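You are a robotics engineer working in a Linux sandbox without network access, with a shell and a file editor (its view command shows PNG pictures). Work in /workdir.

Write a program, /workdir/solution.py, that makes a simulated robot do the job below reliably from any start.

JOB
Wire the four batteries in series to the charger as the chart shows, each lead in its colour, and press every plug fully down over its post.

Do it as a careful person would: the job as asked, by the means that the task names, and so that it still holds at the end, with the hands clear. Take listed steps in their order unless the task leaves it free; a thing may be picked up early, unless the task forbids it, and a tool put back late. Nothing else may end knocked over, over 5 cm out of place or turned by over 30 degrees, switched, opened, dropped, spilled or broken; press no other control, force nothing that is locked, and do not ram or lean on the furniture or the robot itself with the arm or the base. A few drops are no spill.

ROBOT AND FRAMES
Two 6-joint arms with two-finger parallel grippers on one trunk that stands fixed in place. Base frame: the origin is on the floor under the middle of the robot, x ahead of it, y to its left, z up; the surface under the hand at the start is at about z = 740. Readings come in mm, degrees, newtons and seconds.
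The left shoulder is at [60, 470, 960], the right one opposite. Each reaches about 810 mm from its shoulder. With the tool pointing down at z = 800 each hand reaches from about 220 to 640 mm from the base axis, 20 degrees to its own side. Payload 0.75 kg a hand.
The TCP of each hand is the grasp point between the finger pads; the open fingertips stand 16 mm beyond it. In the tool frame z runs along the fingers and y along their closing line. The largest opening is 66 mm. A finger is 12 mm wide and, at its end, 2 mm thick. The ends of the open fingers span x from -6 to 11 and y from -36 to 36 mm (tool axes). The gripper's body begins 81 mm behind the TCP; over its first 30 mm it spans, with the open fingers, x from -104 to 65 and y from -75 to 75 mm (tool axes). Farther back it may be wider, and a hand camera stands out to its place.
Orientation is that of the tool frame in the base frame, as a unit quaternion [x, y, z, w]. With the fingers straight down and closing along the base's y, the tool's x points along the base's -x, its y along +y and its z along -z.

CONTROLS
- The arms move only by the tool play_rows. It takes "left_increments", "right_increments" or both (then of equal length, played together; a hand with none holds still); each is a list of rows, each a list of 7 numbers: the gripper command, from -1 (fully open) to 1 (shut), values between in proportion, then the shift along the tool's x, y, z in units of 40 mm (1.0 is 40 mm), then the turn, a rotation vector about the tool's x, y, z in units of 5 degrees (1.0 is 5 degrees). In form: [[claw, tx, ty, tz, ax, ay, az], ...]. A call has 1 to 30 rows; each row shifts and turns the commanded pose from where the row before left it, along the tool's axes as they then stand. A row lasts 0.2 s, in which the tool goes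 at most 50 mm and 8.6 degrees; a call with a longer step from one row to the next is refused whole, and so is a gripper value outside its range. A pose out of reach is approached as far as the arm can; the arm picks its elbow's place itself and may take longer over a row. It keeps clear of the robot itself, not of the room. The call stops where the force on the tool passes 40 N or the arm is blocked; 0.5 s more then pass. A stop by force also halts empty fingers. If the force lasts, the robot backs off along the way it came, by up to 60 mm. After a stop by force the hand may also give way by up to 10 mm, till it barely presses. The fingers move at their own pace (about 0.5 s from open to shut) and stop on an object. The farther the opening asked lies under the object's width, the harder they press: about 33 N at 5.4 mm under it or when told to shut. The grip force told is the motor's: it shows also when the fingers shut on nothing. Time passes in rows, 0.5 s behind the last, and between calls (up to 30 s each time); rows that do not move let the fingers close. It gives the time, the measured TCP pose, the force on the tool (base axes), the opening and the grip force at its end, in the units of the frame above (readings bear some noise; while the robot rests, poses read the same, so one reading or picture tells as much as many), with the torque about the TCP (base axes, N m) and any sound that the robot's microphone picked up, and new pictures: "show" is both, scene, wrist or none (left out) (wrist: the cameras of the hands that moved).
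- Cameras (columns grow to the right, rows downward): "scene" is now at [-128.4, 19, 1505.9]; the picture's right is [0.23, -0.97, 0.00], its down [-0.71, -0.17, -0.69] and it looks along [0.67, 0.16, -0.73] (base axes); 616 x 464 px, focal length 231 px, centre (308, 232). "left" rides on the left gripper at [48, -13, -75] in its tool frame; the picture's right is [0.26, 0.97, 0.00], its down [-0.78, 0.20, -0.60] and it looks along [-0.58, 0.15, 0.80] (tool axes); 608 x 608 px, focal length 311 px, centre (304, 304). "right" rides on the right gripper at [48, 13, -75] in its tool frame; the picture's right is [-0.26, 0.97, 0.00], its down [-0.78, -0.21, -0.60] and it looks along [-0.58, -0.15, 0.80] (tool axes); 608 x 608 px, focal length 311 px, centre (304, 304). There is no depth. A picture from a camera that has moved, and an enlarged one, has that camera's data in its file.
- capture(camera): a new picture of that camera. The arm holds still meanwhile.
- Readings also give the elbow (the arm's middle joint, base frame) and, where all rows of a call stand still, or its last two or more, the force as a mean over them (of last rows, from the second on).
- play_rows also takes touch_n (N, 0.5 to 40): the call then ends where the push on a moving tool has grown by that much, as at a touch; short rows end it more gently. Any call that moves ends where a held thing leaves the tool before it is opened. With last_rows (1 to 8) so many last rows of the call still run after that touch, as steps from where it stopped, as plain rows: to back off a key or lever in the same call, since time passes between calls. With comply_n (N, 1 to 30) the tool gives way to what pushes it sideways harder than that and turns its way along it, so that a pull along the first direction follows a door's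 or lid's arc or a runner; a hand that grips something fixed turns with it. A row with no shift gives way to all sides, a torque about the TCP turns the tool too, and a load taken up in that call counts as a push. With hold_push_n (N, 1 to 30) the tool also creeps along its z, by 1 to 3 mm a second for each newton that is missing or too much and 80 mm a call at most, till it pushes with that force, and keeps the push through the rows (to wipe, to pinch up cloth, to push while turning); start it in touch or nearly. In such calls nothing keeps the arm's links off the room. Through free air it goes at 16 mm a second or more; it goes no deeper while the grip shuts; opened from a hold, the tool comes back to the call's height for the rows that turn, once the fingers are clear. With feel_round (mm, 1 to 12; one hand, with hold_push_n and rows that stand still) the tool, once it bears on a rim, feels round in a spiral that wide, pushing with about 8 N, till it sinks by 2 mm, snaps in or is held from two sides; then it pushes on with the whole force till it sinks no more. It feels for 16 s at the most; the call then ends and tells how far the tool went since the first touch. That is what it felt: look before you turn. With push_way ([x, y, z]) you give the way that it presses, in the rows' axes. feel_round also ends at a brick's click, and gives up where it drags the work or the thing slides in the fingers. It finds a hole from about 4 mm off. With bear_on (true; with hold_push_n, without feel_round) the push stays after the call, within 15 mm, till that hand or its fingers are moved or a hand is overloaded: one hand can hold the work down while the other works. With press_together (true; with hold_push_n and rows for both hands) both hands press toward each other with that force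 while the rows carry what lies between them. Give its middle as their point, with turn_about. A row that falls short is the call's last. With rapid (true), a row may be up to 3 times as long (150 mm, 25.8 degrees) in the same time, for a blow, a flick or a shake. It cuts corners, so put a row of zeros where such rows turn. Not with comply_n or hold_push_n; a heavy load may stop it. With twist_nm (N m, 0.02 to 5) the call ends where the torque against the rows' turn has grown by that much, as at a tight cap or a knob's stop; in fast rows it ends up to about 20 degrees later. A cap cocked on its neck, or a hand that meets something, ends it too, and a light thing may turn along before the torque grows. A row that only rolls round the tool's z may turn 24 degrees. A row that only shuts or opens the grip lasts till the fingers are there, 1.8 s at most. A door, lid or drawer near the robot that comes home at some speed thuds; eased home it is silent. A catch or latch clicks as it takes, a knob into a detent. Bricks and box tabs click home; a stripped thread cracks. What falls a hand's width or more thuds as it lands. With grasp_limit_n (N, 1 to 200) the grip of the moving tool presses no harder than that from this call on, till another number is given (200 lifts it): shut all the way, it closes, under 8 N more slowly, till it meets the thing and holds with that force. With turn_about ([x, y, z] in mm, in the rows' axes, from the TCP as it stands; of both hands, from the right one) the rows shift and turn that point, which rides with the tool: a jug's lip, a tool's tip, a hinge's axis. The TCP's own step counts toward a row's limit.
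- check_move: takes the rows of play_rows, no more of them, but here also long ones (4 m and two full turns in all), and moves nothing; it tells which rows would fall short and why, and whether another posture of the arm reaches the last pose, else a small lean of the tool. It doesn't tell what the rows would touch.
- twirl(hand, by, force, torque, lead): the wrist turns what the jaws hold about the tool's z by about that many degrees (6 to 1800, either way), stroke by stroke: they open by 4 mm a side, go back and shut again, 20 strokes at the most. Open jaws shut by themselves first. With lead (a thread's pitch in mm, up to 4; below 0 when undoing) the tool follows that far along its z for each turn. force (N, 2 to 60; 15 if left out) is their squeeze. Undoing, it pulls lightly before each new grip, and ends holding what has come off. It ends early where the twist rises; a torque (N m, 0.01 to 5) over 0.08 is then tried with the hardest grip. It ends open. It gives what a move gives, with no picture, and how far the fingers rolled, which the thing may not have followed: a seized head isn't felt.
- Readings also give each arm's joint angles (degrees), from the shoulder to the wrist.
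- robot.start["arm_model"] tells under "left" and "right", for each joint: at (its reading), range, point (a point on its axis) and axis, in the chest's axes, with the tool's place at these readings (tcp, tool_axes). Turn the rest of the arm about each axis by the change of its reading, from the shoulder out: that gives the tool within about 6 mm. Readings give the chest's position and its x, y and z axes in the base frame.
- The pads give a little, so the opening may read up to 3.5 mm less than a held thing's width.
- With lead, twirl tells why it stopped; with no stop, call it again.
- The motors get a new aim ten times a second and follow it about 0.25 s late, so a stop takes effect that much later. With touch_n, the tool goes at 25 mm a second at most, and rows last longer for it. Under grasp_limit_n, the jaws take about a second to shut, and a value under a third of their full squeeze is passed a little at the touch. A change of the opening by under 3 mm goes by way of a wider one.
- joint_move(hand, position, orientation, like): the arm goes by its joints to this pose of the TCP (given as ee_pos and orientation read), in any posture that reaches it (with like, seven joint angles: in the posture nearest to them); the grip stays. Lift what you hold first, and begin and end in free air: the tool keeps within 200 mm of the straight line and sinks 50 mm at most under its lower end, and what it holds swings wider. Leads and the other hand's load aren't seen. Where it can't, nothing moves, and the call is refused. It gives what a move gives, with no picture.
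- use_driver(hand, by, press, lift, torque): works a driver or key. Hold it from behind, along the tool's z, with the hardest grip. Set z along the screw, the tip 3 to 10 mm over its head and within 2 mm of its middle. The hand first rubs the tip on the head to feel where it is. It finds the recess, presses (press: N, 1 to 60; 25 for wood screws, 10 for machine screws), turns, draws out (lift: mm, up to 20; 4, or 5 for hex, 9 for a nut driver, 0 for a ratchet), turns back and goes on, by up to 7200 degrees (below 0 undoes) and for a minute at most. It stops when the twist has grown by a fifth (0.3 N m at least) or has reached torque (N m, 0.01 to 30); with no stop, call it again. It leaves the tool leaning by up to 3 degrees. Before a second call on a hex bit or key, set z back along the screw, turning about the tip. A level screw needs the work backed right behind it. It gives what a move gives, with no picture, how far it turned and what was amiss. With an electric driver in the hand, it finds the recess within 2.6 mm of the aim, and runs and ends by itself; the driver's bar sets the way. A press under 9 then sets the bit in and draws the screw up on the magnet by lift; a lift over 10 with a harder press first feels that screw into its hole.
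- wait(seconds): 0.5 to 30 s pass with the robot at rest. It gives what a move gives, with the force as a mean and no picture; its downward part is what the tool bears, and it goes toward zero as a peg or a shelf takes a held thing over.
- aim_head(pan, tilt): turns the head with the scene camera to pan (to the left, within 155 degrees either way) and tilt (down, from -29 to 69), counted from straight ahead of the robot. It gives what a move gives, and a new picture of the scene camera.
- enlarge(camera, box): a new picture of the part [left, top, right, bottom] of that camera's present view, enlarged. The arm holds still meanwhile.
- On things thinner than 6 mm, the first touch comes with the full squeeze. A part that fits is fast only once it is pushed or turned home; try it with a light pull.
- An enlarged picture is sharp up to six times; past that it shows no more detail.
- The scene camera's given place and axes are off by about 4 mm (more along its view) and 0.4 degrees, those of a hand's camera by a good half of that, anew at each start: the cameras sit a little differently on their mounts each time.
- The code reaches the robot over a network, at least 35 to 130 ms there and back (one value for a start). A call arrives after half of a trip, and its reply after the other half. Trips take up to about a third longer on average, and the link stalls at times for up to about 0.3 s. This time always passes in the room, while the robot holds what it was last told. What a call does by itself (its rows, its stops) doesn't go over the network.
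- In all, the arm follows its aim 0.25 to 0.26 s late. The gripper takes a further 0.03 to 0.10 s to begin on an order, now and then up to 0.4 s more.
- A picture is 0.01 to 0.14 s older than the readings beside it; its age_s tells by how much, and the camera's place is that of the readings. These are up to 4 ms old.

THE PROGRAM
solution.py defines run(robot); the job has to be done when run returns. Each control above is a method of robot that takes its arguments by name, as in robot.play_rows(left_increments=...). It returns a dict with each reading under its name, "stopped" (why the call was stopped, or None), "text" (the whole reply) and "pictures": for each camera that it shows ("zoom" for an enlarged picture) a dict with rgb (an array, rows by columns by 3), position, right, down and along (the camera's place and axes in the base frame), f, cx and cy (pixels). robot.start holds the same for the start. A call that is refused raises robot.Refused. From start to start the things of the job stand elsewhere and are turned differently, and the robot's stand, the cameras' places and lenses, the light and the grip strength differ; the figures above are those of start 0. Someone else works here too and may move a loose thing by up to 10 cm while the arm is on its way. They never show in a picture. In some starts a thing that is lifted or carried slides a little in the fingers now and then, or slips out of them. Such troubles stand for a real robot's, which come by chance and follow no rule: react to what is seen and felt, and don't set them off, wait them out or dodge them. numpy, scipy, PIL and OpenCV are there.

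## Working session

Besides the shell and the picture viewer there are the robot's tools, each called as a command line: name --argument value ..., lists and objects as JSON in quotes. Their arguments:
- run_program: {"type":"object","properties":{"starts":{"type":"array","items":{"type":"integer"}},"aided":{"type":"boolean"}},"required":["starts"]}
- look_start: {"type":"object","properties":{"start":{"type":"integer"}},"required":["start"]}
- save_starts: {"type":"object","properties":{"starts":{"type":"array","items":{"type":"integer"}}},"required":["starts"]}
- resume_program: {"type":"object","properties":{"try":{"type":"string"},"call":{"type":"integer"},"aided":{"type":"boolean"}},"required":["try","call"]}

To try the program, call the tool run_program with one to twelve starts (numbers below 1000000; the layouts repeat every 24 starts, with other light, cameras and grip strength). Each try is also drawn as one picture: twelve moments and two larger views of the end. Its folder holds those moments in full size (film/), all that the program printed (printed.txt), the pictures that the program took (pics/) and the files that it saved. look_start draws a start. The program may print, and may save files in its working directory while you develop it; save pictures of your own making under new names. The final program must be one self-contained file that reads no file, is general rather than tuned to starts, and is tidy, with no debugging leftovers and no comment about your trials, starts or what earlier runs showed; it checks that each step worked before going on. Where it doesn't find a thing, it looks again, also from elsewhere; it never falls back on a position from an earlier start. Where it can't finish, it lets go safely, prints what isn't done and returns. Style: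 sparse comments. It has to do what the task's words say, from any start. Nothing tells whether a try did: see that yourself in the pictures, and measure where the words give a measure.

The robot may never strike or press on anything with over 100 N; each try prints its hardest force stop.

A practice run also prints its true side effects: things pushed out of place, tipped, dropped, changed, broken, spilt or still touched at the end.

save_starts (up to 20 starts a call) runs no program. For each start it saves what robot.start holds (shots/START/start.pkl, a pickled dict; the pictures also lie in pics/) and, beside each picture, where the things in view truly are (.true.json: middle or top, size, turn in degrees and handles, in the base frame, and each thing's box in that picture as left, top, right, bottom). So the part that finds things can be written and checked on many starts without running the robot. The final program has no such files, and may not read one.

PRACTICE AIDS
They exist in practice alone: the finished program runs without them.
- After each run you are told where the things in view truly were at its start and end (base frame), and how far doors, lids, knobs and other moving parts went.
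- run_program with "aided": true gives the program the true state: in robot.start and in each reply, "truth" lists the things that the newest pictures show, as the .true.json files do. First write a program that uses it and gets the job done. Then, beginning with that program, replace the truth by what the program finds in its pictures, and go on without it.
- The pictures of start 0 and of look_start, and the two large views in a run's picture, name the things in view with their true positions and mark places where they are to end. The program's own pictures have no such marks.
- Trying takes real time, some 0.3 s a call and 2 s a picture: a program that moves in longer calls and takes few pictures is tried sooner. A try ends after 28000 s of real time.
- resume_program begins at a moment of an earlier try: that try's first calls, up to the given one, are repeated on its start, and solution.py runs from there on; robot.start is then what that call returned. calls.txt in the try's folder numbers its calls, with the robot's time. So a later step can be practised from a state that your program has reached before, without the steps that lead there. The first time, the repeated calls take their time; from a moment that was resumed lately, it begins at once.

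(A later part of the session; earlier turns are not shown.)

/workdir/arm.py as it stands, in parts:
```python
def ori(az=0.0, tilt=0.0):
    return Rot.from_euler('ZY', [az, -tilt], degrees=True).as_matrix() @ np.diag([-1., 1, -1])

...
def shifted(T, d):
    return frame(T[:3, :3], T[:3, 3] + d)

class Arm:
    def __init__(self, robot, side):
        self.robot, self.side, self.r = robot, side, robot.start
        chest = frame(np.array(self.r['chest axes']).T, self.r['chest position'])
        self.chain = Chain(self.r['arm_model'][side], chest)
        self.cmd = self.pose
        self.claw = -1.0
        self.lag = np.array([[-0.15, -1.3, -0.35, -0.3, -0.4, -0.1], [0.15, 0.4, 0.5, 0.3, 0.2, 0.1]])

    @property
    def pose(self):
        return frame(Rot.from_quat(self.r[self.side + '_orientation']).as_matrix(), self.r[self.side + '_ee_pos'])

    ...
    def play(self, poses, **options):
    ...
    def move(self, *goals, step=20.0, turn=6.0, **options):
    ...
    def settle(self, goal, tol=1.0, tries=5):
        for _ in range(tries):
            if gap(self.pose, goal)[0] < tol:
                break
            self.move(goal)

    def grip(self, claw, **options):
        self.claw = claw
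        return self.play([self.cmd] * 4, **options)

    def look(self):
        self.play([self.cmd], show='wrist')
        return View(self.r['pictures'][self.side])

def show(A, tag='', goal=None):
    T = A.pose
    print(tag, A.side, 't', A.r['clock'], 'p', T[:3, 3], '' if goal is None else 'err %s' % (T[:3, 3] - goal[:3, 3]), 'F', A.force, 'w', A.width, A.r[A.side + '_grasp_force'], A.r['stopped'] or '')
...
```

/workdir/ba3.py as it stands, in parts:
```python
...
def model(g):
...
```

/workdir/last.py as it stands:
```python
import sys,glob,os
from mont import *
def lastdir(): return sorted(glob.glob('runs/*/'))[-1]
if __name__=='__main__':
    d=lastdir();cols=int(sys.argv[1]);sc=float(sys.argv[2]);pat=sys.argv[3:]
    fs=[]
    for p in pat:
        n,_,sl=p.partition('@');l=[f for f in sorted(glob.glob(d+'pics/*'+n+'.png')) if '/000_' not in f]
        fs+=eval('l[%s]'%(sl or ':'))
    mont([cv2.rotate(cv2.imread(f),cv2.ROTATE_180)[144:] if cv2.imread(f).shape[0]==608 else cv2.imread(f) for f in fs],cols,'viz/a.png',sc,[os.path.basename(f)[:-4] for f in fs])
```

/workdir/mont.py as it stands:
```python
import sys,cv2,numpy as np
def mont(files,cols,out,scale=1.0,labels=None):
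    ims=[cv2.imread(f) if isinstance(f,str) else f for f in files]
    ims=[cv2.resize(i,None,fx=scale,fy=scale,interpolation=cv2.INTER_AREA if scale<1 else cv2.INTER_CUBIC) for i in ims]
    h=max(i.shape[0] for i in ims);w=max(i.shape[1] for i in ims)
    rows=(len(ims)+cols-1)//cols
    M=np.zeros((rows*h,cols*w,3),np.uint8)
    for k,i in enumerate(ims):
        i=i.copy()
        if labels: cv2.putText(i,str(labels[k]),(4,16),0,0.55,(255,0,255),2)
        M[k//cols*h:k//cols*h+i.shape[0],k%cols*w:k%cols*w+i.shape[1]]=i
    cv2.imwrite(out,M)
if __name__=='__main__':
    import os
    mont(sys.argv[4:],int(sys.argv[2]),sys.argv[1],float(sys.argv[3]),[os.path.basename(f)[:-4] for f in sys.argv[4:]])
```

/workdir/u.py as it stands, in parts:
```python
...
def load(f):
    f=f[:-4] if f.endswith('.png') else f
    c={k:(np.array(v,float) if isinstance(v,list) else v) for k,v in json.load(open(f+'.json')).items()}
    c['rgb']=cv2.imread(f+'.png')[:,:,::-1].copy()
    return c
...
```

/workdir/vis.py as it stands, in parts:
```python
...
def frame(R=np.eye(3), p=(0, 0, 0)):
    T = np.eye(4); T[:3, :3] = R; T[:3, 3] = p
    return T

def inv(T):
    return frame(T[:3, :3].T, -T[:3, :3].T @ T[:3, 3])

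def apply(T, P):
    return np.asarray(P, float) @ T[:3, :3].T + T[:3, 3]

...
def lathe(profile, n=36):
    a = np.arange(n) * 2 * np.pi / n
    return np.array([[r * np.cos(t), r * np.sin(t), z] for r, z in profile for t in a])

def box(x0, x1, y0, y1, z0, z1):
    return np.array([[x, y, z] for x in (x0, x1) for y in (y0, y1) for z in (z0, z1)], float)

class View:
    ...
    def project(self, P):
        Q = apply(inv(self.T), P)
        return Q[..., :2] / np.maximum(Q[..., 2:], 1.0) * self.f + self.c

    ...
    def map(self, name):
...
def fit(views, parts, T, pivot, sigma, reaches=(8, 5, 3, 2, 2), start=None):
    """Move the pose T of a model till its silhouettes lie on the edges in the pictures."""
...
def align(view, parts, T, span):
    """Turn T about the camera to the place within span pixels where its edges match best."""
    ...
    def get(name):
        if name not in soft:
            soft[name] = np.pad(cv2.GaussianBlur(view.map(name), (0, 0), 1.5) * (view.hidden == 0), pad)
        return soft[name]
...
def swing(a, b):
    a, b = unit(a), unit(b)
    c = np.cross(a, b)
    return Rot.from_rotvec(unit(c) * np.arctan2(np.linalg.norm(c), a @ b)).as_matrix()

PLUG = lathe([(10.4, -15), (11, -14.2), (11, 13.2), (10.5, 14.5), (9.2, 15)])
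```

View /workdir/viz/a.png

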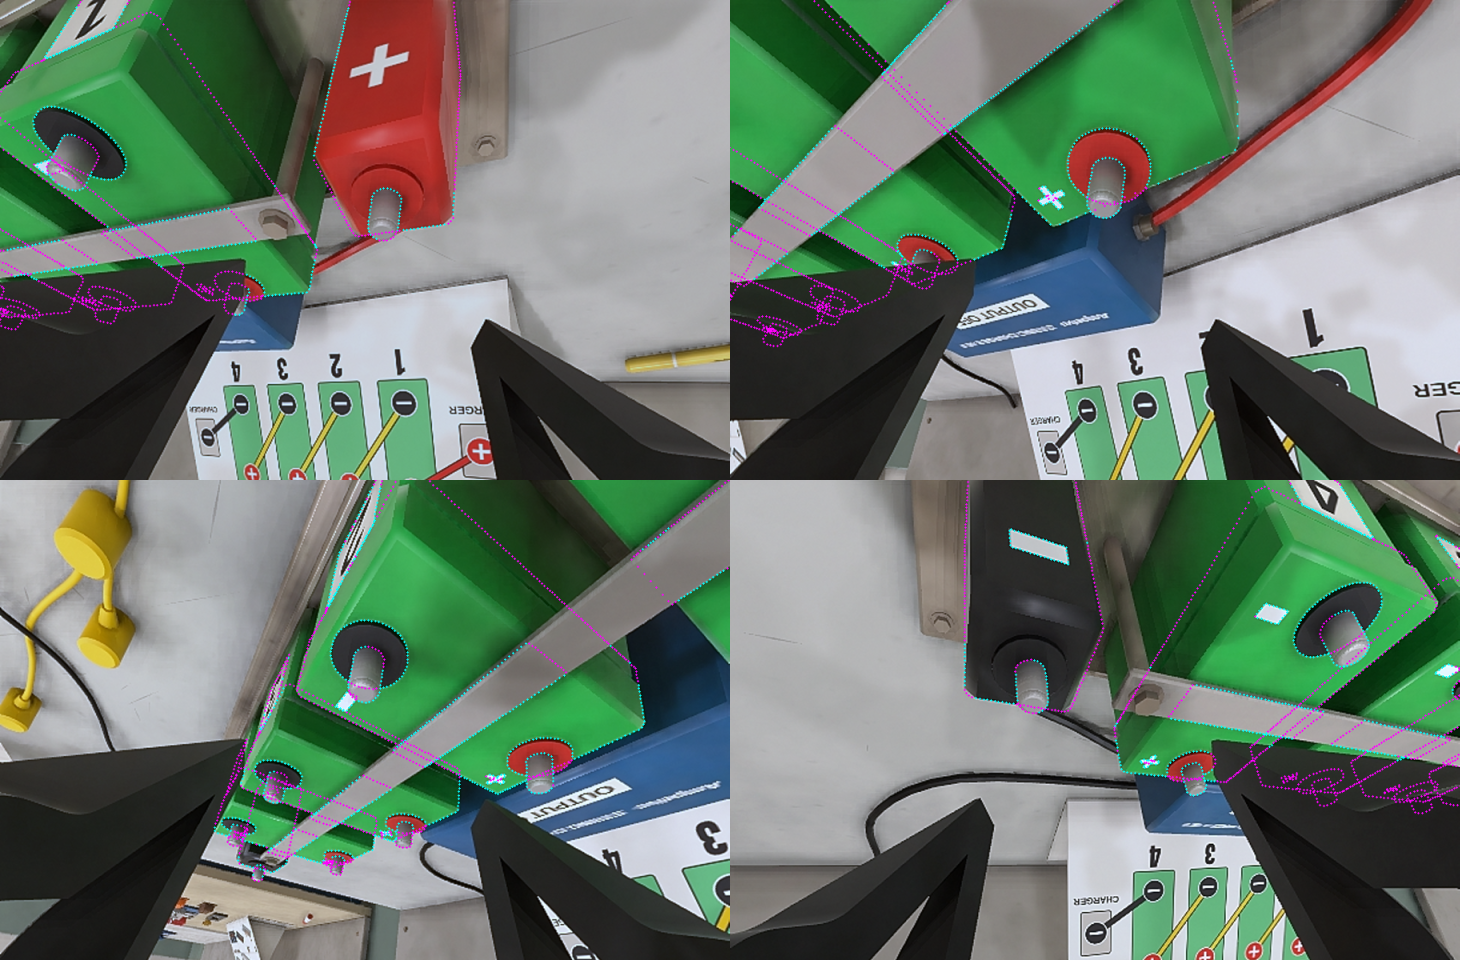

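```bash
cd /workdir; cat > model.py <<'E'

TABLE = 740.0
TOP = 90.0
SEAT = TOP + 2 + 15
BATTERIES = (142.5, 47.5, -47.5, -142.5)
POSTS = {'charger +': (0.0, 235.0), 'charger -': (0.0, -235.0)}
for _n, _y in enumerate(BATTERIES, 1):
    POSTS[f'{_n} -'], POSTS[f'{_n} +'] = (-42.0, _y), (42.0, _y)

def bevelled(a, b, z0, z1, c):
    return np.vstack([box(c - a, a - c, c - b, b - c, z0, z1), box(-a, a, c - b, b - c, z0 + c, z1 - c),
                      box(c - a, a - c, -b, b, z0 + c, z1 - c)])

def rack_parts():
    post = lathe([(4.96, 2), (4.96, 13.9), (4.35, 15.3), (2.9, 15.95)], 24)
    collar = lathe([(12.4, 0), (12.4, 1.95)])
    parts = [(post + [x, y, TOP], 'grey', None) for x, y in POSTS.values()]
    for y in BATTERIES:
        at = np.array([0, y, TOP])
        parts += [(collar + at + [-42, 0, 0], 'black', 'green'), (collar + at + [42, 0, 0], 'red', 'green'),
                  (bevelled(55.5, 34.35, -25, 0, 1.8) + at, 'green', None)]
        marks = (box(-40.5, -35.8, -28.4, -18.8, 0, 0), box(37.8, 48, -24.9, -22.5, 0, 0),
                 box(41.7, 44.1, -28.9, -18.6, 0, 0), box(-55.4, -55.4, -17.1, 17.1, -62.4, -27.9),
                 box(-9.2, 8.4, -34, 34, 2.9, 3.6))
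        parts += [(mark + at, 'grey', 'green') for mark in marks]
    return parts + [(box(-22.5, -22.5, -244, -226, TOP - 30.1, TOP - 21.5), 'grey', 'black')]

RACK = rack_parts()
FINGER = np.array([[x, y, 15.67] for x in (-4.8, 5.16) for y in (0.05, 1.64)]
                  + [[x, y, -32] for x in (-21.19, 15.28) for y in (4.41, 20.81)])
FINGER_ROOT = np.array([[x, y, z] for x, z in ((-28, -50), (22, -48), (20, -62), (-20, -62)) for y in (5.5, 32)])

def fingers(width, shape=FINGER):
    return [(shape + [0, width / 2, 0]) * [1, s, 1] for s in (1, -1)]

def paint(view, P, mask, grow=0):
    P = P[(P - view.T[:3, 3]) @ view.T[:3, 2] > 4]
    if len(P) > 2:
        hull = cv2.convexHull(np.clip(view.project(P) * 4, -2e4, 2e4).astype(np.int32))
        cv2.fillConvexPoly(mask, hull, 1, shift=2)
        if grow:
            cv2.polylines(mask, [hull], True, 1, 2 * grow, shift=2)
    return mask
E
python3 - <<'E'
s=open('/workdir/arm.py').read()
s=s.replace('''        return View(self.r['pictures'][self.side])
''','''        view = View(self.r['pictures'][self.side])
        for shape in (FINGER, np.vstack([FINGER[4:], FINGER_ROOT])):
            for P in fingers(self.width, shape):
                paint(view, apply(self.pose @ self.tips, P), view.hidden, 1)
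        return view

    def calibrate(self):
        view = self.look()
        view.hidden[:] = 0
        view.T = inv(self.pose) @ view.T
        parts = [(P, 'black', None) for P in fingers(self.width)]
        T, _ = align(view, parts, self.tips, 35)
        self.tips, found, rms, _ = fit([view], parts, self.tips, view.T[:3, 3], (3, 3, 3, 0.2, 0.2, 0.2), (12, 8, 5, 3, 2), T)
        print('tips', self.tips[:3, 3], found, rms)
''').replace("        self.claw = -1.0\n","        self.claw = -1.0\n        self.tips = frame(p=(2.8, 0, 0.9))\n")
open('/workdir/arm.py','w').write(s)
E
cat > exp.py <<'E'
def truth(robot, box=(190, 140, 426, 318)):
    r = robot.enlarge(camera='scene', box=list(box))
    return [t for t in r['truth']['things'] if 'plug' in t['name']] if isinstance(r['truth'], dict) else [t for t in r['truth'] if 'plug' in t['name']]
def axis_of(t):
    a = np.radians(t['yaw'])
    return np.array(t['centre']) - 4.5 * np.array([np.cos(a), np.sin(a), 0])
def tell(ts, idx):
    for i in idx:
        t = ts[i]; print('    ', i, t['name'], t['centre'], t['yaw'], t['tilt'])
def see_plug(A, T, colour, span=70, v=None):
    v = v or A.look(); parts = [(PLUG, colour, None)]
    if span: T1, s = align(v, parts, T, span)
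    else: T1, s = T, 0
    T2, fo, rms, H = fit([v], parts, T1, [0, 0, 0], (10, 10, 10, 4, 4, 4), (14, 10, 8, 5, 3, 2, 2) if span else (6, 4, 2, 2))
    G = inv(A.pose @ A.tips) @ T2
    if span: print('   plug', T2[:3, 3], fo[0], round(rms, 2), 'in fingers', G[:3, 3], G[:3, 2] * 57.3)
    return T2
def pick(A, P, colour, az, tilt, h=3):
    R = ori(az, tilt)
    A.grip(-0.4)
    A.move(frame(R, P + [0, 0, 130]))
    g = frame(R, P + [0, 0, 60]); A.move(g)
    T = see_plug(A, frame(p=P), colour)
    for dz in (30, h):
        g = frame(R, T[:3, 3] + [0, 0, dz] - 7 * R[:, 2]) @ inv(A.tips); A.move(g, step=8); A.settle(g, 1.5)
        T = see_plug(A, T, colour, 20)
    A.grip(1); show(A, 'shut')
    return see_plug(A, T, colour, 30)
def see_post(A, rack, H, colour, name, span=0):
    v = A.look()
    P = see_plug(A, A.pose @ H, colour, 0, v)
    paint(v, apply(P, PLUG), v.hidden, 2)
    T = align(v, RACK, rack, span)[0] if span else rack
    T, fo, rms, _ = fit([v], RACK, T, [*POSTS[name], TOP], (8, 8, 8, 2, 2, 2), (14, 10, 8, 5, 3, 2, 2) if span else (10, 6, 4, 2, 2))
    D = inv(T @ frame(p=(*POSTS[name], SEAT))) @ P
    H = inv(A.pose) @ P
    print('   foot', apply(D, [0, 0, -15]) + [0, 0, 15], 'lean', D[:2, 2] * 57.3, 'n %d %.2f' % (fo[:, 0].sum(), rms), 'H', H[:3, 3], H[:3, 2] * 57.3, 'F', A.force, 'p', A.pose[:3, 3], A.r['stopped'] or '', A.r.get('sound', ''))
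    return T, H, D
def over(A, rack, H, name, dz, dxy=(0, 0)):
    P = A.pose @ H
    R = swing(P[:3, 2], rack[:3, 2]) @ P[:3, :3]
    return frame(R, apply(rack, [POSTS[name][0] + dxy[0], POSTS[name][1] + dxy[1], SEAT + dz])) @ inv(H)
E
cat > probe.py <<'E'
def run(robot):
    robot.aim_head(pan=0, tilt=48)
    L, Rr = Arm(robot, 'left'), Arm(robot, 'right')
    Rr.move(frame(ori(0, 0), [400, -400, 1000]))
    L.move(frame(ori(0, 0), [420, 390, 900])); L.calibrate()
    ts = truth(robot)
    T = pick(L, axis_of(ts[0]), 'red', -80, 30)
    H = inv(L.pose) @ T
    R = ori(-110, 30); p = L.pose[:3, 3]
    L.move(frame(ori(-80, 30), p + [0, 0, 30]), frame(ori(-95, 30), [480, 340, 840]), frame(R, [558, 300, 890]), frame(R, [558, 235, 895]), step=10)
    rack = frame(p=(558, -8, 740)); name = 'charger +'
    rack, H, D = see_post(L, rack, H, 'red', name, 70)
    for dz in (30, 20, 19):
        g = over(L, rack, H, name, dz); L.move(g, step=5); L.settle(g, 1, 3)
        rack, H, D = see_post(L, rack, H, 'red', name)
    tell(truth(robot), (0, 1))
    g = over(L, rack, H, name, 14); L.move(g, step=2)
    rack, H, D = see_post(L, rack, H, 'red', name)
    for i in range(12):
        L.play([shifted(L.cmd, -3 * rack[:3, 2])])
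        if 'sound' in L.r['text'] or L.r['stopped']: print(L.r['text'])
        rack, H, D = see_post(L, rack, H, 'red', name)
    L.grip(-0.3)
    rack, H, D = see_post(L, rack, H, 'red', name)
    L.move(shifted(L.pose, [0, 0, 50]))
    L.look()
    tell(truth(robot), (0, 1))
E
cat > mk.sh <<'E'
cat vis.py model.py kin.py arm.py exp.py probe.py > solution.py
E
sh mk.sh
```

```text
(no output)
```

run_program --starts '[0]' --aided true

```text
start 0: the program ran to its end; ended at 84 s after 66 calls; force stops 0; side effects: none; picture: runs/011_start0/film.png
truly, at the start (base frame, mm): red lead middle [422.0, 259.0, 746.0]; red plug middle [407.0, 364.0, 755.0], turned -85.0 degrees; red plug middle [426.0, 154.0, 755.0], turned 95.0 degrees; yellow lead middle [364.0, 142.0, 746.0]; yellow plug middle [381.0, 246.0, 755.0], turned -97.0 degrees; yellow plug middle [354.0, 37.0, 755.0], turned 82.0 degrees; yellow lead middle [409.0, -6.0, 746.0]; yellow plug middle [405.0, 99.0, 755.0], turned -90.0 degrees; yellow plug middle [405.0, -112.0, 755.0], turned 88.0 degrees; yellow lead middle [362.0, -153.0, 746.0]; yellow plug middle [402.0, -55.0, 755.0], turned -110.0 degrees; yellow plug middle [333.0, -254.0, 755.0], turned 70.0 degrees; black lead middle [372.0, -203.0, 746.0]; black plug middle [327.0, -107.0, 755.0], turned -67.0 degrees; black plug middle [408.0, -302.0, 755.0], turned 113.0 degrees
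truly, at the end (base frame, mm): red lead middle [535.0, 174.0, 796.0]; red plug middle [553.0, 221.0, 850.0], turned -114.0 degrees; red plug middle [468.0, 154.0, 753.0], turned 17.0 degrees; yellow lead middle [364.0, 142.0, 746.0]; yellow plug middle [381.0, 246.0, 755.0], turned -97.0 degrees; yellow plug middle [354.0, 37.0, 755.0], turned 82.0 degrees; yellow lead middle [409.0, -6.0, 746.0]; yellow plug middle [405.0, 99.0, 755.0], turned -90.0 degrees; yellow plug middle [405.0, -112.0, 755.0], turned 88.0 degrees; yellow lead middle [362.0, -153.0, 746.0]; yellow plug middle [402.0, -55.0, 755.0], turned -110.0 degrees; yellow plug middle [333.0, -254.0, 755.0], turned 70.0 degrees; black lead middle [372.0, -203.0, 746.0]; black plug middle [327.0, -107.0, 755.0], turned -67.0 degrees; black plug middle [408.0, -302.0, 755.0], turned 113.0 degrees; wiring chart middle [865.0, 69.0, 873.0], turned -83.0 degrees
] n 108 0.23 H [2.5 2.2 7.9] [-28.5   1.4 -49.7] F [-12.7   3.2   0. ] p [557.9 236.  894. ]  
   foot [ 0.8 -0.4 29.9] lean [-0.8 -2.1] n 150 0.24 H [2.6 2.2 7.5] [-30.2   1.5 -48.7] F [15.7 -4.9 -2. ] p [555.5 223.3 891. ]  
   foot [ 0.4 -1.2 20.6] lean [-0.2  0.4] n 125 0.25 H [2.2 2.  7.9] [-30.    1.6 -48.8] F [ 1.9 -1.2  2.5] p [556.2 224.2 882.1]  
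   foot [ 0.3  0.2 19.5] lean [0.6 1.2] n 114 0.25 H [2.4 2.1 8. ] [-29.    1.5 -49.4] F [-4.2  1.3 -1.8] p [555.8 225.3 881.4]  
     0 red plug [553.0, 221.0, 871.0] -115.0 1
     1 red plug [468.0, 154.0, 753.0] 17.0 90
   foot [-1.4 -1.3 14.7] lean [1.  1.3] n 103 0.30 H [2.5 1.8 7.9] [-27.7   1.5 -50.1] F [ 5.8 -1.  -0.3] p [554.4 223.7 876.2]  
   foot [-0.7 -1.6 14.5] lean [0.7 1.7] n 106 0.28 H [2.4 1.8 7.5] [-27.5   1.3 -50.3] F [1.4 0.  1.2] p [555.1 223.7 875.7]  
   foot [ 0.1 -1.9 14.1] lean [0.6 2. ] n 107 0.29 H [2.6 2.  7.9] [-27.3   1.4 -50.4] F [ 1.7 -0.1  1.7] p [555.6 223.4 875.7]  
   foot [ 0.9 -2.2 13.5] lean [0.5 2.4] n 111 0.28 H [2.4 2.2 8.1] [-26.8   1.4 -50.6] F [ 3.  -0.6  3.2] p [556.5 223.5 875.2]  
   foot [ 0.7 -2.5 11.8] lean [0.4 3.8] n 106 0.27 H [2.8 1.8 7.8] [-25.8   1.2 -51.2] F [-0.4  1.1  6.2] p [556.6 223.5 873.5]  
   foot [ 0.7 -2.4 11.4] lean [0.4 4.8] n 104 0.25 H [2.6 1.9 7.9] [-24.8   1.  -51.6] F [-4.   3.1  7.5] p [557.  224.1 873.1]  
   foot [-0.3 -1.7  6.7] lean [0.6 4.5] n 102 0.26 H [2.7 2.1 8.3] [-25.1   1.1 -51.5] F [-0.5  0.7  5.6] p [555.9 225.2 868.3]  
   foot [-0.4 -2.1  5.5] lean [0.2 4.4] n 111 0.25 H [2.2 2.  8.7] [-25.3   0.9 -51.4] F [-1.5  3.1  7.7] p [556.  225.3 867.1]  
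   foot [-0.3 -2.2  4.2] lean [-0.1  4.2] n 110 0.27 H [2.2 2.  8.7] [-25.6   0.8 -51.2] F [-1.2  1.9 10.1] p [556.  225.2 865.9]  
   foot [-0.5 -1.8  3.6] lean [-0.1  3.9] n 110 0.25 H [1.9 2.2 8.3] [-25.9   0.9 -51.1] F [-1.   2.4 12.6] p [556.  225.4 864.8]  
   foot [-0.5 -2.  -0.7] lean [-0.   3.2] n 112 0.28 H [2.1 1.7 8.8] [-26.4   1.1 -50.8] F [-1.4  3.3 13.9] p [556.3 225.2 860.7]  
   foot [-0.4 -1.7 -0.7] lean [-0.1  3. ] n 115 0.25 H [2.1 1.6 8.7] [-26.7   1.3 -50.7] F [-9.7  6.6 16. ] p [556.4 225.2 860.5]  
   foot [-0.5 -2.1 -0.8] lean [0.2 3.8] n 115 0.26 H [2.2 1.8 8.6] [-26.1   1.4 -51. ] F [-3.5  4.8 21.3] p [556.6 225.2 860.2]  
   foot [-0.2 -2.1 -1.2] lean [0.4 3.6] n 164 0.29 H [2.  1.7 8.7] [-26.5   0.9 -50.8] F [-0.8 -0.7  0.4] p [556.2 225.3 860.6]  
     0 red plug [553.0, 221.0, 850.0] -114.0 0
     1 red plug [468.0, 154.0, 753.0] 17.0 90
```

```bash
cd /workdir; d=$(ls -d runs/*/ | tail -1); head -16 $d/printed.txt | cut -c1-200; python3 last.py 4 0.7 left@4:6 left@8:9 left@-3: zoom@1:
```

```text
tips [-0.9  0.3  0.9] [[124.6 190. ]
 [138.  211. ]] 0.15372390681179945
   plug [410.3 369.1 754.5] [95. 97.] 0.18 in fingers [32.7  5.9 49. ] [-30.   -0.6 -48.8]
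   plug [410.2 369.5 754.6] [ 97. 100.] 0.21 in fingers [14.9  0.9 32.5] [-29.6  -0.7 -49. ]
   plug [409.6 370.3 755. ] [110. 112.] 0.24 in fingers [ 2.7 -0.3  8.9] [-29.4  -0.2 -49.2]
shut left t 30.2 p [408.8 373.5 764.1]  F [ 1.  -0.6  0.1] w 21.1 33.2 
   plug [411.  371.4 756.3] [ 78.2 112. ] 0.27 in fingers [2.6 1.5 7.2] [-27.4   1.6 -50.3]
   foot [ 2.2 12.6 32.8] lean [ 2. -2.] n 108 0.23 H [2.5 2.2 7.9] [-28.5   1.4 -49.7] F [-12.7   3.2   0. ] p [557.9 236.  894. ]  
   foot [ 0.8 -0.4 29.9] lean [-0.8 -2.1] n 150 0.24 H [2.6 2.2 7.5] [-30.2   1.5 -48.7] F [15.7 -4.9 -2. ] p [555.5 223.3 891. ]  
   foot [ 0.4 -1.2 20.6] lean [-0.2  0.4] n 125 0.25 H [2.2 2.  7.9] [-30.    1.6 -48.8] F [ 1.9 -1.2  2.5] p [556.2 224.2 882.1]  
   foot [ 0.3  0.2 19.5] lean [0.6 1.2] n 114 0.25 H [2.4 2.1 8. ] [-29.    1.5 -49.4] F [-4.2  1.3 -1.8] p [555.8 225.3 881.4]  
     0 red plug [553.0, 221.0, 871.0] -115.0 1
     1 red plug [468.0, 154.0, 753.0] 17.0 90
   foot [-1.4 -1.3 14.7] lean [1.  1.3] n 103 0.30 H [2.5 1.8 7.9] [-27.7   1.5 -50.1] F [ 5.8 -1.  -0.3] p [554.4 223.7 876.2]  
   foot [-0.7 -1.6 14.5] lean [0.7 1.7] n 106 0.28 H [2.4 1.8 7.5] [-27.5   1.3 -50.3] F [1.4 0.  1.2] p [555.1 223.7 875.7]  
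   foot [ 0.1 -1.9 14.1] lean [0.6 2. ] n 107 0.29 H [2.6 2.  7.9] [-27.3   1.4 -50.4] F [ 1.7 -0.1  1.7] p [555.6 223.4 875.7]  
```

View /workdir/viz/a.png

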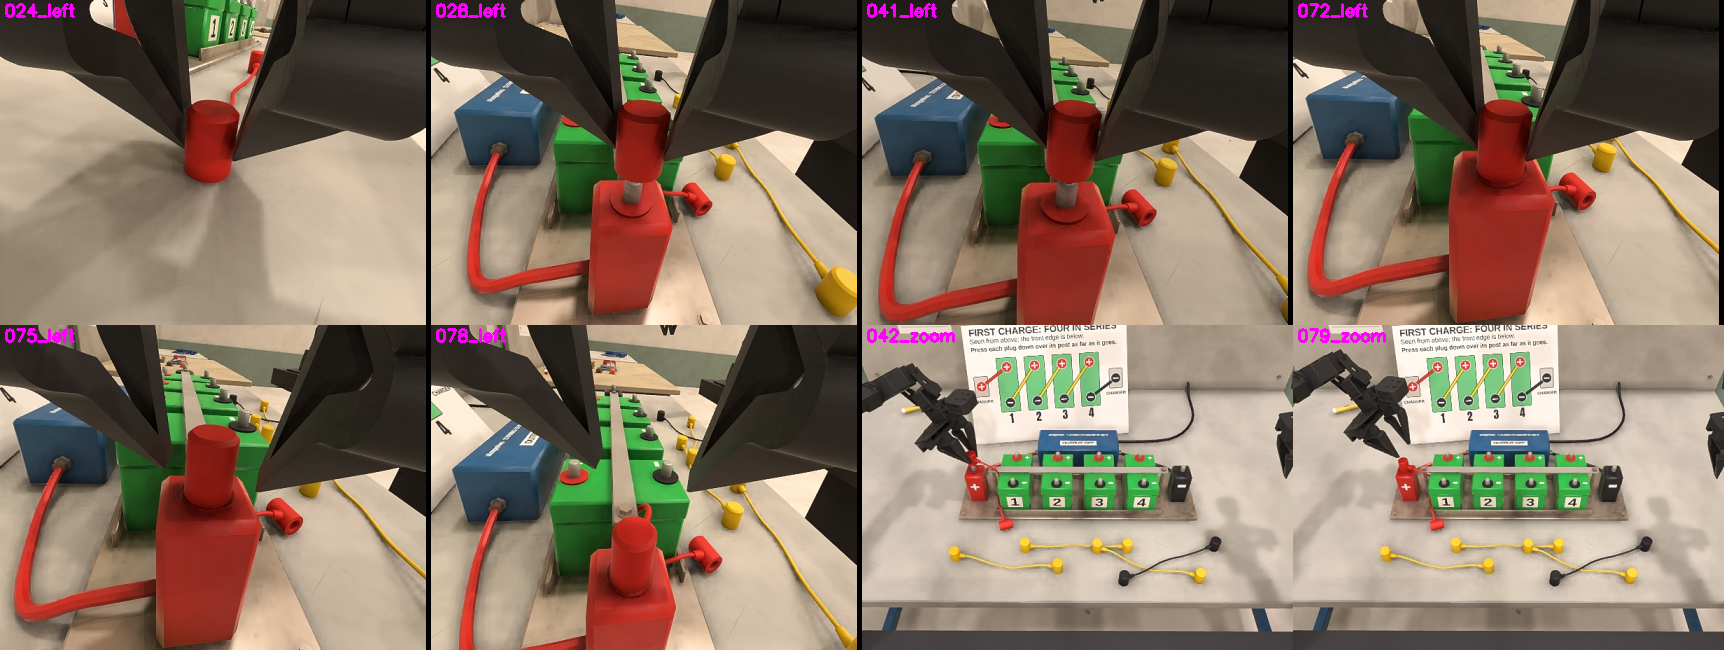

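```bash
cd /workdir
cat > kin.py <<'E'

def ori(azimuth=0.0, tilt=0.0):
    """Tool pointing down, its tip swung by tilt toward azimuth."""
    return Rot.from_euler('ZY', [azimuth, 180 - tilt], degrees=True).as_matrix()


def between(A, B, t):
    turn = Rot.from_matrix(A[:3, :3].T @ B[:3, :3]).as_rotvec()
    return frame(A[:3, :3] @ Rot.from_rotvec(turn * t).as_matrix(), A[:3, 3] + (B[:3, 3] - A[:3, 3]) * t)


def gap(A, B):
    return np.linalg.norm(A[:3, 3] - B[:3, 3]), np.degrees(Rot.from_matrix(A[:3, :3].T @ B[:3, :3]).magnitude())


def shifted(T, d):
    return frame(T[:3, :3], T[:3, 3] + d)


def wrap(a):
    return (a + 180) % 360 - 180


class Chain:
    """Waist, shoulder, elbow and a ball wrist; angles in degrees."""

    def __init__(self, model, chest):
        points = np.array(model['point'], float)
        self.shoulder = apply(chest, points[1])
        self.upper = np.linalg.norm(points[3] - points[1])
        self.fore = np.linalg.norm(points[5] - points[3])
        self.hand = np.linalg.norm(np.array(model['tcp']) - points[5])

    def forward(self, q):
        upper = Rot.from_euler('ZY', q[:2], degrees=True).as_matrix()
        fore = Rot.from_euler('ZY', [q[0], q[1] + q[2]], degrees=True).as_matrix()
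        R = fore @ Rot.from_euler('ZYZ', q[3:], degrees=True).as_matrix()
        return frame(R, self.shoulder + self.upper * upper[:, 2] + self.fore * fore[:, 2] + self.hand * R[:, 2])

    def solve(self, T):
        w = T[..., :3, 3] - self.hand * T[..., :3, 2] - self.shoulder
        waist = np.arctan2(w[..., 1], w[..., 0])
        d = np.linalg.norm(w, axis=-1)
        elbow = np.arccos(np.clip((d * d - self.upper ** 2 - self.fore ** 2) / (2 * self.upper * self.fore), -1, 1))
        shoulder = np.arccos(w[..., 2] / d) - np.arctan2(self.fore * np.sin(elbow), self.upper + self.fore * np.cos(elbow))
        fore = Rot.from_euler('ZY', np.stack([waist, shoulder + elbow], -1)).as_matrix()
        M = np.swapaxes(fore, -1, -2) @ T[..., :3, :3]
        return np.degrees(np.stack([waist, shoulder, elbow, np.arctan2(M[..., 1, 2], M[..., 0, 2]),
                                    np.arccos(np.clip(M[..., 2, 2], -1, 1)), np.arctan2(M[..., 2, 1], -M[..., 2, 0])], -1))

    def margin(self, T):
        """Degrees left to the nearest joint limit or stretched posture."""
        q = self.solve(T)
        return np.minimum(q - [-110, -60, 14, -120, 14, -172], [110, 80, 155, 120, 124, 172] - q).min(-1)
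E
cat > survey.py <<'E'

def stitched(robot):
    """The bench from the head, joined from three enlarged pictures."""
    tiles = [robot.enlarge(camera='scene', box=[left, 195, left + 120, 285])['pictures']['zoom'] for left in (148, 248, 348)]
    return tiles
E
cat > probe.py <<'E'
def run(robot):
    r = robot.aim_head(pan=0, tilt=50)
    s = robot.start
    chest = frame(np.array(s['chest axes']).T, s['chest position'])
    rows = {}
    for h, sg in (('left', 1), ('right', -1)):
        K = Chain(s['arm_model'][h], chest)
        T = frame(Rot.from_quat(s[h + '_orientation']).as_matrix(), s[h + '_ee_pos'])
        q = K.solve(T); q1 = K.solve(frame(ori(10 * sg, 0), [380, 540 * sg, 1000])); rows[h + '_increments'] = []
        for i in range(20):
            S = K.forward(q + (q1 - q) * (i + 1) / 20); D = inv(T) @ S; T = S
            rows[h + '_increments'].append([-1, *map(float, D[:3, 3] / 40), *map(float, Rot.from_matrix(D[:3, :3]).as_rotvec(degrees=True) / 5)])
    r = robot.play_rows(**rows, show='both')
    stitched(robot)
E
cat vis.py model.py kin.py survey.py probe.py > solution.py
```

```text
(no output)
```

run_program --starts '[10,19,23,3,20]'

```text
start 10: the program ran to its end; ended at 6 s after 5 calls; force stops 0; side effects: none; picture: runs/012_start10/film.png
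truly, at the start (base frame, mm): red lead middle [427.0, 280.0, 746.0]; red plug middle [454.0, 382.0, 755.0], turned -107.0 degrees; red plug middle [391.0, 181.0, 755.0], turned 73.0 degrees; yellow lead middle [363.0, 199.0, 746.0]; yellow plug middle [362.0, 305.0, 755.0], turned -87.0 degrees; yellow plug middle [373.0, 94.0, 755.0], turned 93.0 degrees; yellow lead middle [414.0, -39.0, 746.0]; yellow plug middle [439.0, 63.0, 755.0], turned -106.0 degrees; yellow plug middle [380.0, -139.0, 755.0], turned 74.0 degrees; yellow lead middle [366.0, -129.0, 746.0]; yellow plug middle [403.0, -30.0, 755.0], turned -108.0 degrees; yellow plug middle [338.0, -231.0, 755.0], turned 72.0 degrees; black lead middle [399.0, -312.0, 746.0]; black plug middle [415.0, -208.0, 755.0], turned -101.0 degrees; black plug middle [373.0, -415.0, 755.0], turned 79.0 degrees
truly, at the end (base frame, mm): red lead middle [427.0, 280.0, 746.0]; red plug middle [454.0, 382.0, 755.0], turned -107.0 degrees; red plug middle [391.0, 181.0, 755.0], turned 73.0 degrees; yellow lead middle [363.0, 199.0, 746.0]; yellow plug middle [362.0, 305.0, 755.0], turned -87.0 degrees; yellow plug middle [373.0, 94.0, 755.0], turned 93.0 degrees; yellow lead middle [414.0, -39.0, 746.0]; yellow plug middle [439.0, 63.0, 755.0], turned -106.0 degrees; yellow plug middle [380.0, -139.0, 755.0], turned 74.0 degrees; yellow lead middle [366.0, -129.0, 746.0]; yellow plug middle [403.0, -30.0, 755.0], turned -108.0 degrees; yellow plug middle [338.0, -231.0, 755.0], turned 72.0 degrees; black lead middle [399.0, -312.0, 746.0]; black plug middle [415.0, -208.0, 755.0], turned -101.0 degrees; black plug middle [373.0, -415.0, 755.0], turned 79.0 degrees

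start 19: the program ran to its end; ended at 6 s after 5 calls; force stops 0; side effects: none; picture: runs/012_start19/film.png
truly, at the start (base frame, mm): red lead middle [352.0, 197.0, 745.0]; red plug middle [367.0, 301.0, 755.0], turned -101.0 degrees; red plug middle [328.0, 94.0, 755.0], turned 80.0 degrees; yellow lead middle [336.0, 108.0, 745.0]; yellow plug middle [365.0, 209.0, 756.0], turned -103.0 degrees; yellow plug middle [317.0, 4.0, 755.0], turned 78.0 degrees; yellow lead middle [417.0, 6.0, 746.0]; yellow plug middle [405.0, 110.0, 755.0], turned -86.0 degrees; yellow plug middle [420.0, -100.0, 755.0], turned 94.0 degrees; yellow lead middle [425.0, -254.0, 746.0]; yellow plug middle [366.0, -167.0, 755.0], turned -53.0 degrees; yellow plug middle [492.0, -336.0, 755.0], turned 127.0 degrees; black lead middle [444.0, -336.0, 746.0]; black plug middle [426.0, -232.0, 755.0], turned -83.0 degrees; black plug middle [454.0, -441.0, 755.0], turned 98.0 degrees
truly, at the end (base frame, mm): red lead middle [352.0, 197.0, 745.0]; red plug middle [367.0, 301.0, 755.0], turned -101.0 degrees; red plug middle [328.0, 94.0, 755.0], turned 80.0 degrees; yellow lead middle [336.0, 108.0, 745.0]; yellow plug middle [365.0, 209.0, 756.0], turned -103.0 degrees; yellow plug middle [317.0, 4.0, 755.0], turned 78.0 degrees; yellow lead middle [417.0, 6.0, 746.0]; yellow plug middle [405.0, 110.0, 755.0], turned -86.0 degrees; yellow plug middle [420.0, -100.0, 755.0], turned 94.0 degrees; yellow lead middle [425.0, -254.0, 746.0]; yellow plug middle [366.0, -167.0, 755.0], turned -53.0 degrees; yellow plug middle [492.0, -336.0, 755.0], turned 127.0 degrees; black lead middle [444.0, -336.0, 746.0]; black plug middle [426.0, -232.0, 755.0], turned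 -83.0 degrees; black plug middle [454.0, -441.0, 755.0], turned 98.0 degrees

start 23: the program ran to its end; ended at 6 s after 5 calls; force stops 0; side effects: none; picture: runs/012_start23/film.png
truly, at the start (base frame, mm): red lead middle [440.0, 292.0, 746.0]; red plug middle [454.0, 397.0, 755.0], turned -100.0 degrees; red plug middle [416.0, 190.0, 755.0], turned 80.0 degrees; yellow lead middle [423.0, 225.0, 746.0]; yellow plug middle [484.0, 311.0, 755.0], turned -123.0 degrees; yellow plug middle [369.0, 134.0, 755.0], turned 57.0 degrees; yellow lead middle [441.0, 25.0, 746.0]; yellow plug middle [445.0, 131.0, 755.0], turned -95.0 degrees; yellow plug middle [428.0, -80.0, 755.0], turned 86.0 degrees; yellow lead middle [428.0, -257.0, 746.0]; yellow plug middle [379.0, -164.0, 755.0], turned -60.0 degrees; yellow plug middle [487.0, -345.0, 755.0], turned 121.0 degrees; black lead middle [373.0, -208.0, 746.0]; black plug middle [385.0, -104.0, 755.0], turned -99.0 degrees; black plug middle [352.0, -312.0, 755.0], turned 81.0 degrees
truly, at the end (base frame, mm): red lead middle [440.0, 292.0, 746.0]; red plug middle [454.0, 397.0, 755.0], turned -100.0 degrees; red plug middle [416.0, 190.0, 755.0], turned 80.0 degrees; yellow lead middle [423.0, 225.0, 746.0]; yellow plug middle [484.0, 311.0, 755.0], turned -123.0 degrees; yellow plug middle [369.0, 134.0, 755.0], turned 57.0 degrees; yellow lead middle [441.0, 25.0, 746.0]; yellow plug middle [445.0, 131.0, 755.0], turned -95.0 degrees; yellow plug middle [428.0, -80.0, 755.0], turned 86.0 degrees; yellow lead middle [428.0, -257.0, 746.0]; yellow plug middle [379.0, -164.0, 755.0], turned -60.0 degrees; yellow plug middle [487.0, -345.0, 755.0], turned 121.0 degrees;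 black lead middle [373.0, -208.0, 746.0]; black plug middle [385.0, -104.0, 755.0], turned -99.0 degrees; black plug middle [352.0, -312.0, 755.0], turned 81.0 degrees

start 3: the program ran to its end; ended at 6 s after 5 calls; force stops 0; side effects: none; picture: runs/012_start3/film.png
truly, at the start (base frame, mm): red lead middle [477.0, 270.0, 746.0]; red plug middle [520.0, 367.0, 755.0], turned -117.0 degrees; red plug middle [426.0, 178.0, 755.0], turned 63.0 degrees; yellow lead middle [313.0, 43.0, 746.0]; yellow plug middle [312.0, 149.0, 755.0], turned -87.0 degrees; yellow plug middle [322.0, -62.0, 755.0], turned 93.0 degrees; yellow lead middle [401.0, -15.0, 746.0]; yellow plug middle [378.0, 88.0, 755.0], turned -79.0 degrees; yellow plug middle [414.0, -120.0, 755.0], turned 99.0 degrees; yellow lead middle [389.0, -134.0, 746.0]; yellow plug middle [398.0, -29.0, 755.0], turned -90.0 degrees; yellow plug middle [389.0, -240.0, 755.0], turned 87.0 degrees; black lead middle [404.0, -279.0, 746.0]; black plug middle [409.0, -174.0, 755.0], turned -95.0 degrees; black plug middle [390.0, -384.0, 755.0], turned 85.0 degrees
truly, at the end (base frame, mm): red lead middle [477.0, 270.0, 746.0]; red plug middle [520.0, 367.0, 755.0], turned -117.0 degrees; red plug middle [426.0, 178.0, 755.0], turned 63.0 degrees; yellow lead middle [313.0, 43.0, 746.0]; yellow plug middle [312.0, 149.0, 755.0], turned -87.0 degrees; yellow plug middle [322.0, -62.0, 755.0], turned 93.0 degrees; yellow lead middle [401.0, -15.0, 746.0]; yellow plug middle [378.0, 88.0, 755.0], turned -79.0 degrees; yellow plug middle [414.0, -120.0, 755.0], turned 99.0 degrees; yellow lead middle [389.0, -134.0, 746.0]; yellow plug middle [398.0, -29.0, 755.0], turned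 -90.0 degrees; yellow plug middle [389.0, -240.0, 755.0], turned 87.0 degrees; black lead middle [404.0, -279.0, 746.0]; black plug middle [409.0, -174.0, 755.0], turned -95.0 degrees; black plug middle [390.0, -384.0, 755.0], turned 85.0 degrees

start 20: the program ran to its end; ended at 7 s after 5 calls; force stops 0; side effects: none; picture: runs/012_start20/film.png
truly, at the start (base frame, mm): red lead middle [470.0, 289.0, 746.0]; red plug middle [503.0, 389.0, 755.0], turned -111.0 degrees; red plug middle [428.0, 192.0, 755.0], turned 69.0 degrees; yellow lead middle [312.0, 70.0, 746.0]; yellow plug middle [324.0, 175.0, 755.0], turned -94.0 degrees; yellow plug middle [309.0, -35.0, 755.0], turned 86.0 degrees; yellow lead middle [412.0, -25.0, 746.0]; yellow plug middle [391.0, 78.0, 755.0], turned -81.0 degrees; yellow plug middle [424.0, -130.0, 755.0], turned 99.0 degrees; yellow lead middle [366.0, -111.0, 746.0]; yellow plug middle [360.0, -5.0, 755.0], turned -84.0 degrees; yellow plug middle [383.0, -215.0, 755.0], turned 96.0 degrees; black lead middle [495.0, -349.0, 746.0]; black plug middle [442.0, -257.0, 755.0], turned -62.0 degrees; black plug middle [540.0, -444.0, 755.0], turned 118.0 degrees
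truly, at the end (base frame, mm): red lead middle [470.0, 289.0, 746.0]; red plug middle [503.0, 389.0, 755.0], turned -111.0 degrees; red plug middle [428.0, 192.0, 755.0], turned 69.0 degrees; yellow lead middle [312.0, 70.0, 746.0]; yellow plug middle [324.0, 175.0, 755.0], turned -94.0 degrees; yellow plug middle [309.0, -35.0, 755.0], turned 86.0 degrees; yellow lead middle [412.0, -25.0, 746.0]; yellow plug middle [391.0, 78.0, 755.0], turned -81.0 degrees; yellow plug middle [424.0, -130.0, 755.0], turned 99.0 degrees; yellow lead middle [366.0, -111.0, 746.0]; yellow plug middle [360.0, -5.0, 755.0], turned -84.0 degrees; yellow plug middle [383.0, -215.0, 755.0], turned 96.0 degrees; black lead middle [495.0, -349.0, 746.0]; black plug middle [442.0, -257.0, 755.0], turned -62.0 degrees; black plug middle [540.0, -444.0, 755.0], turned 118.0 degrees
```

```bash
cd /workdir; cat $(ls -d runs/*/ | tail -1)/pics/*zoom.json; python3 -c "
from mont import *
import glob
fs=[]
for d in sorted(glob.glob('runs/*/'))[-5:]: fs+=sorted(glob.glob(d+'pics/*zoom.png'))
mont(fs,3,'viz/a.png',0.85)
"
```

```text
{"position": [-129.2, 0.0, 1501.2], "right": [0.0003, -1.0, 0.0], "down": [-0.7664, -0.0003, -0.6424], "along": [0.6424, 0.0002, -0.7664], "f": 1508.5, "cx": 821.3, "cy": 190.9, "age_s": 0.054}{"position": [-129.2, 0.0, 1501.2], "right": [0.0003, -1.0, 0.0], "down": [-0.7664, -0.0003, -0.6424], "along": [0.6424, 0.0002, -0.7664], "f": 1508.5, "cx": 308.0, "cy": 190.9, "age_s": 0.034}{"position": [-129.2, 0.0, 1501.2], "right": [0.0003, -1.0, 0.0], "down": [-0.7664, -0.0003, -0.6424], "along": [0.6424, 0.0002, -0.7664], "f": 1508.5, "cx": -205.3, "cy": 190.9, "age_s": 0.024}
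```

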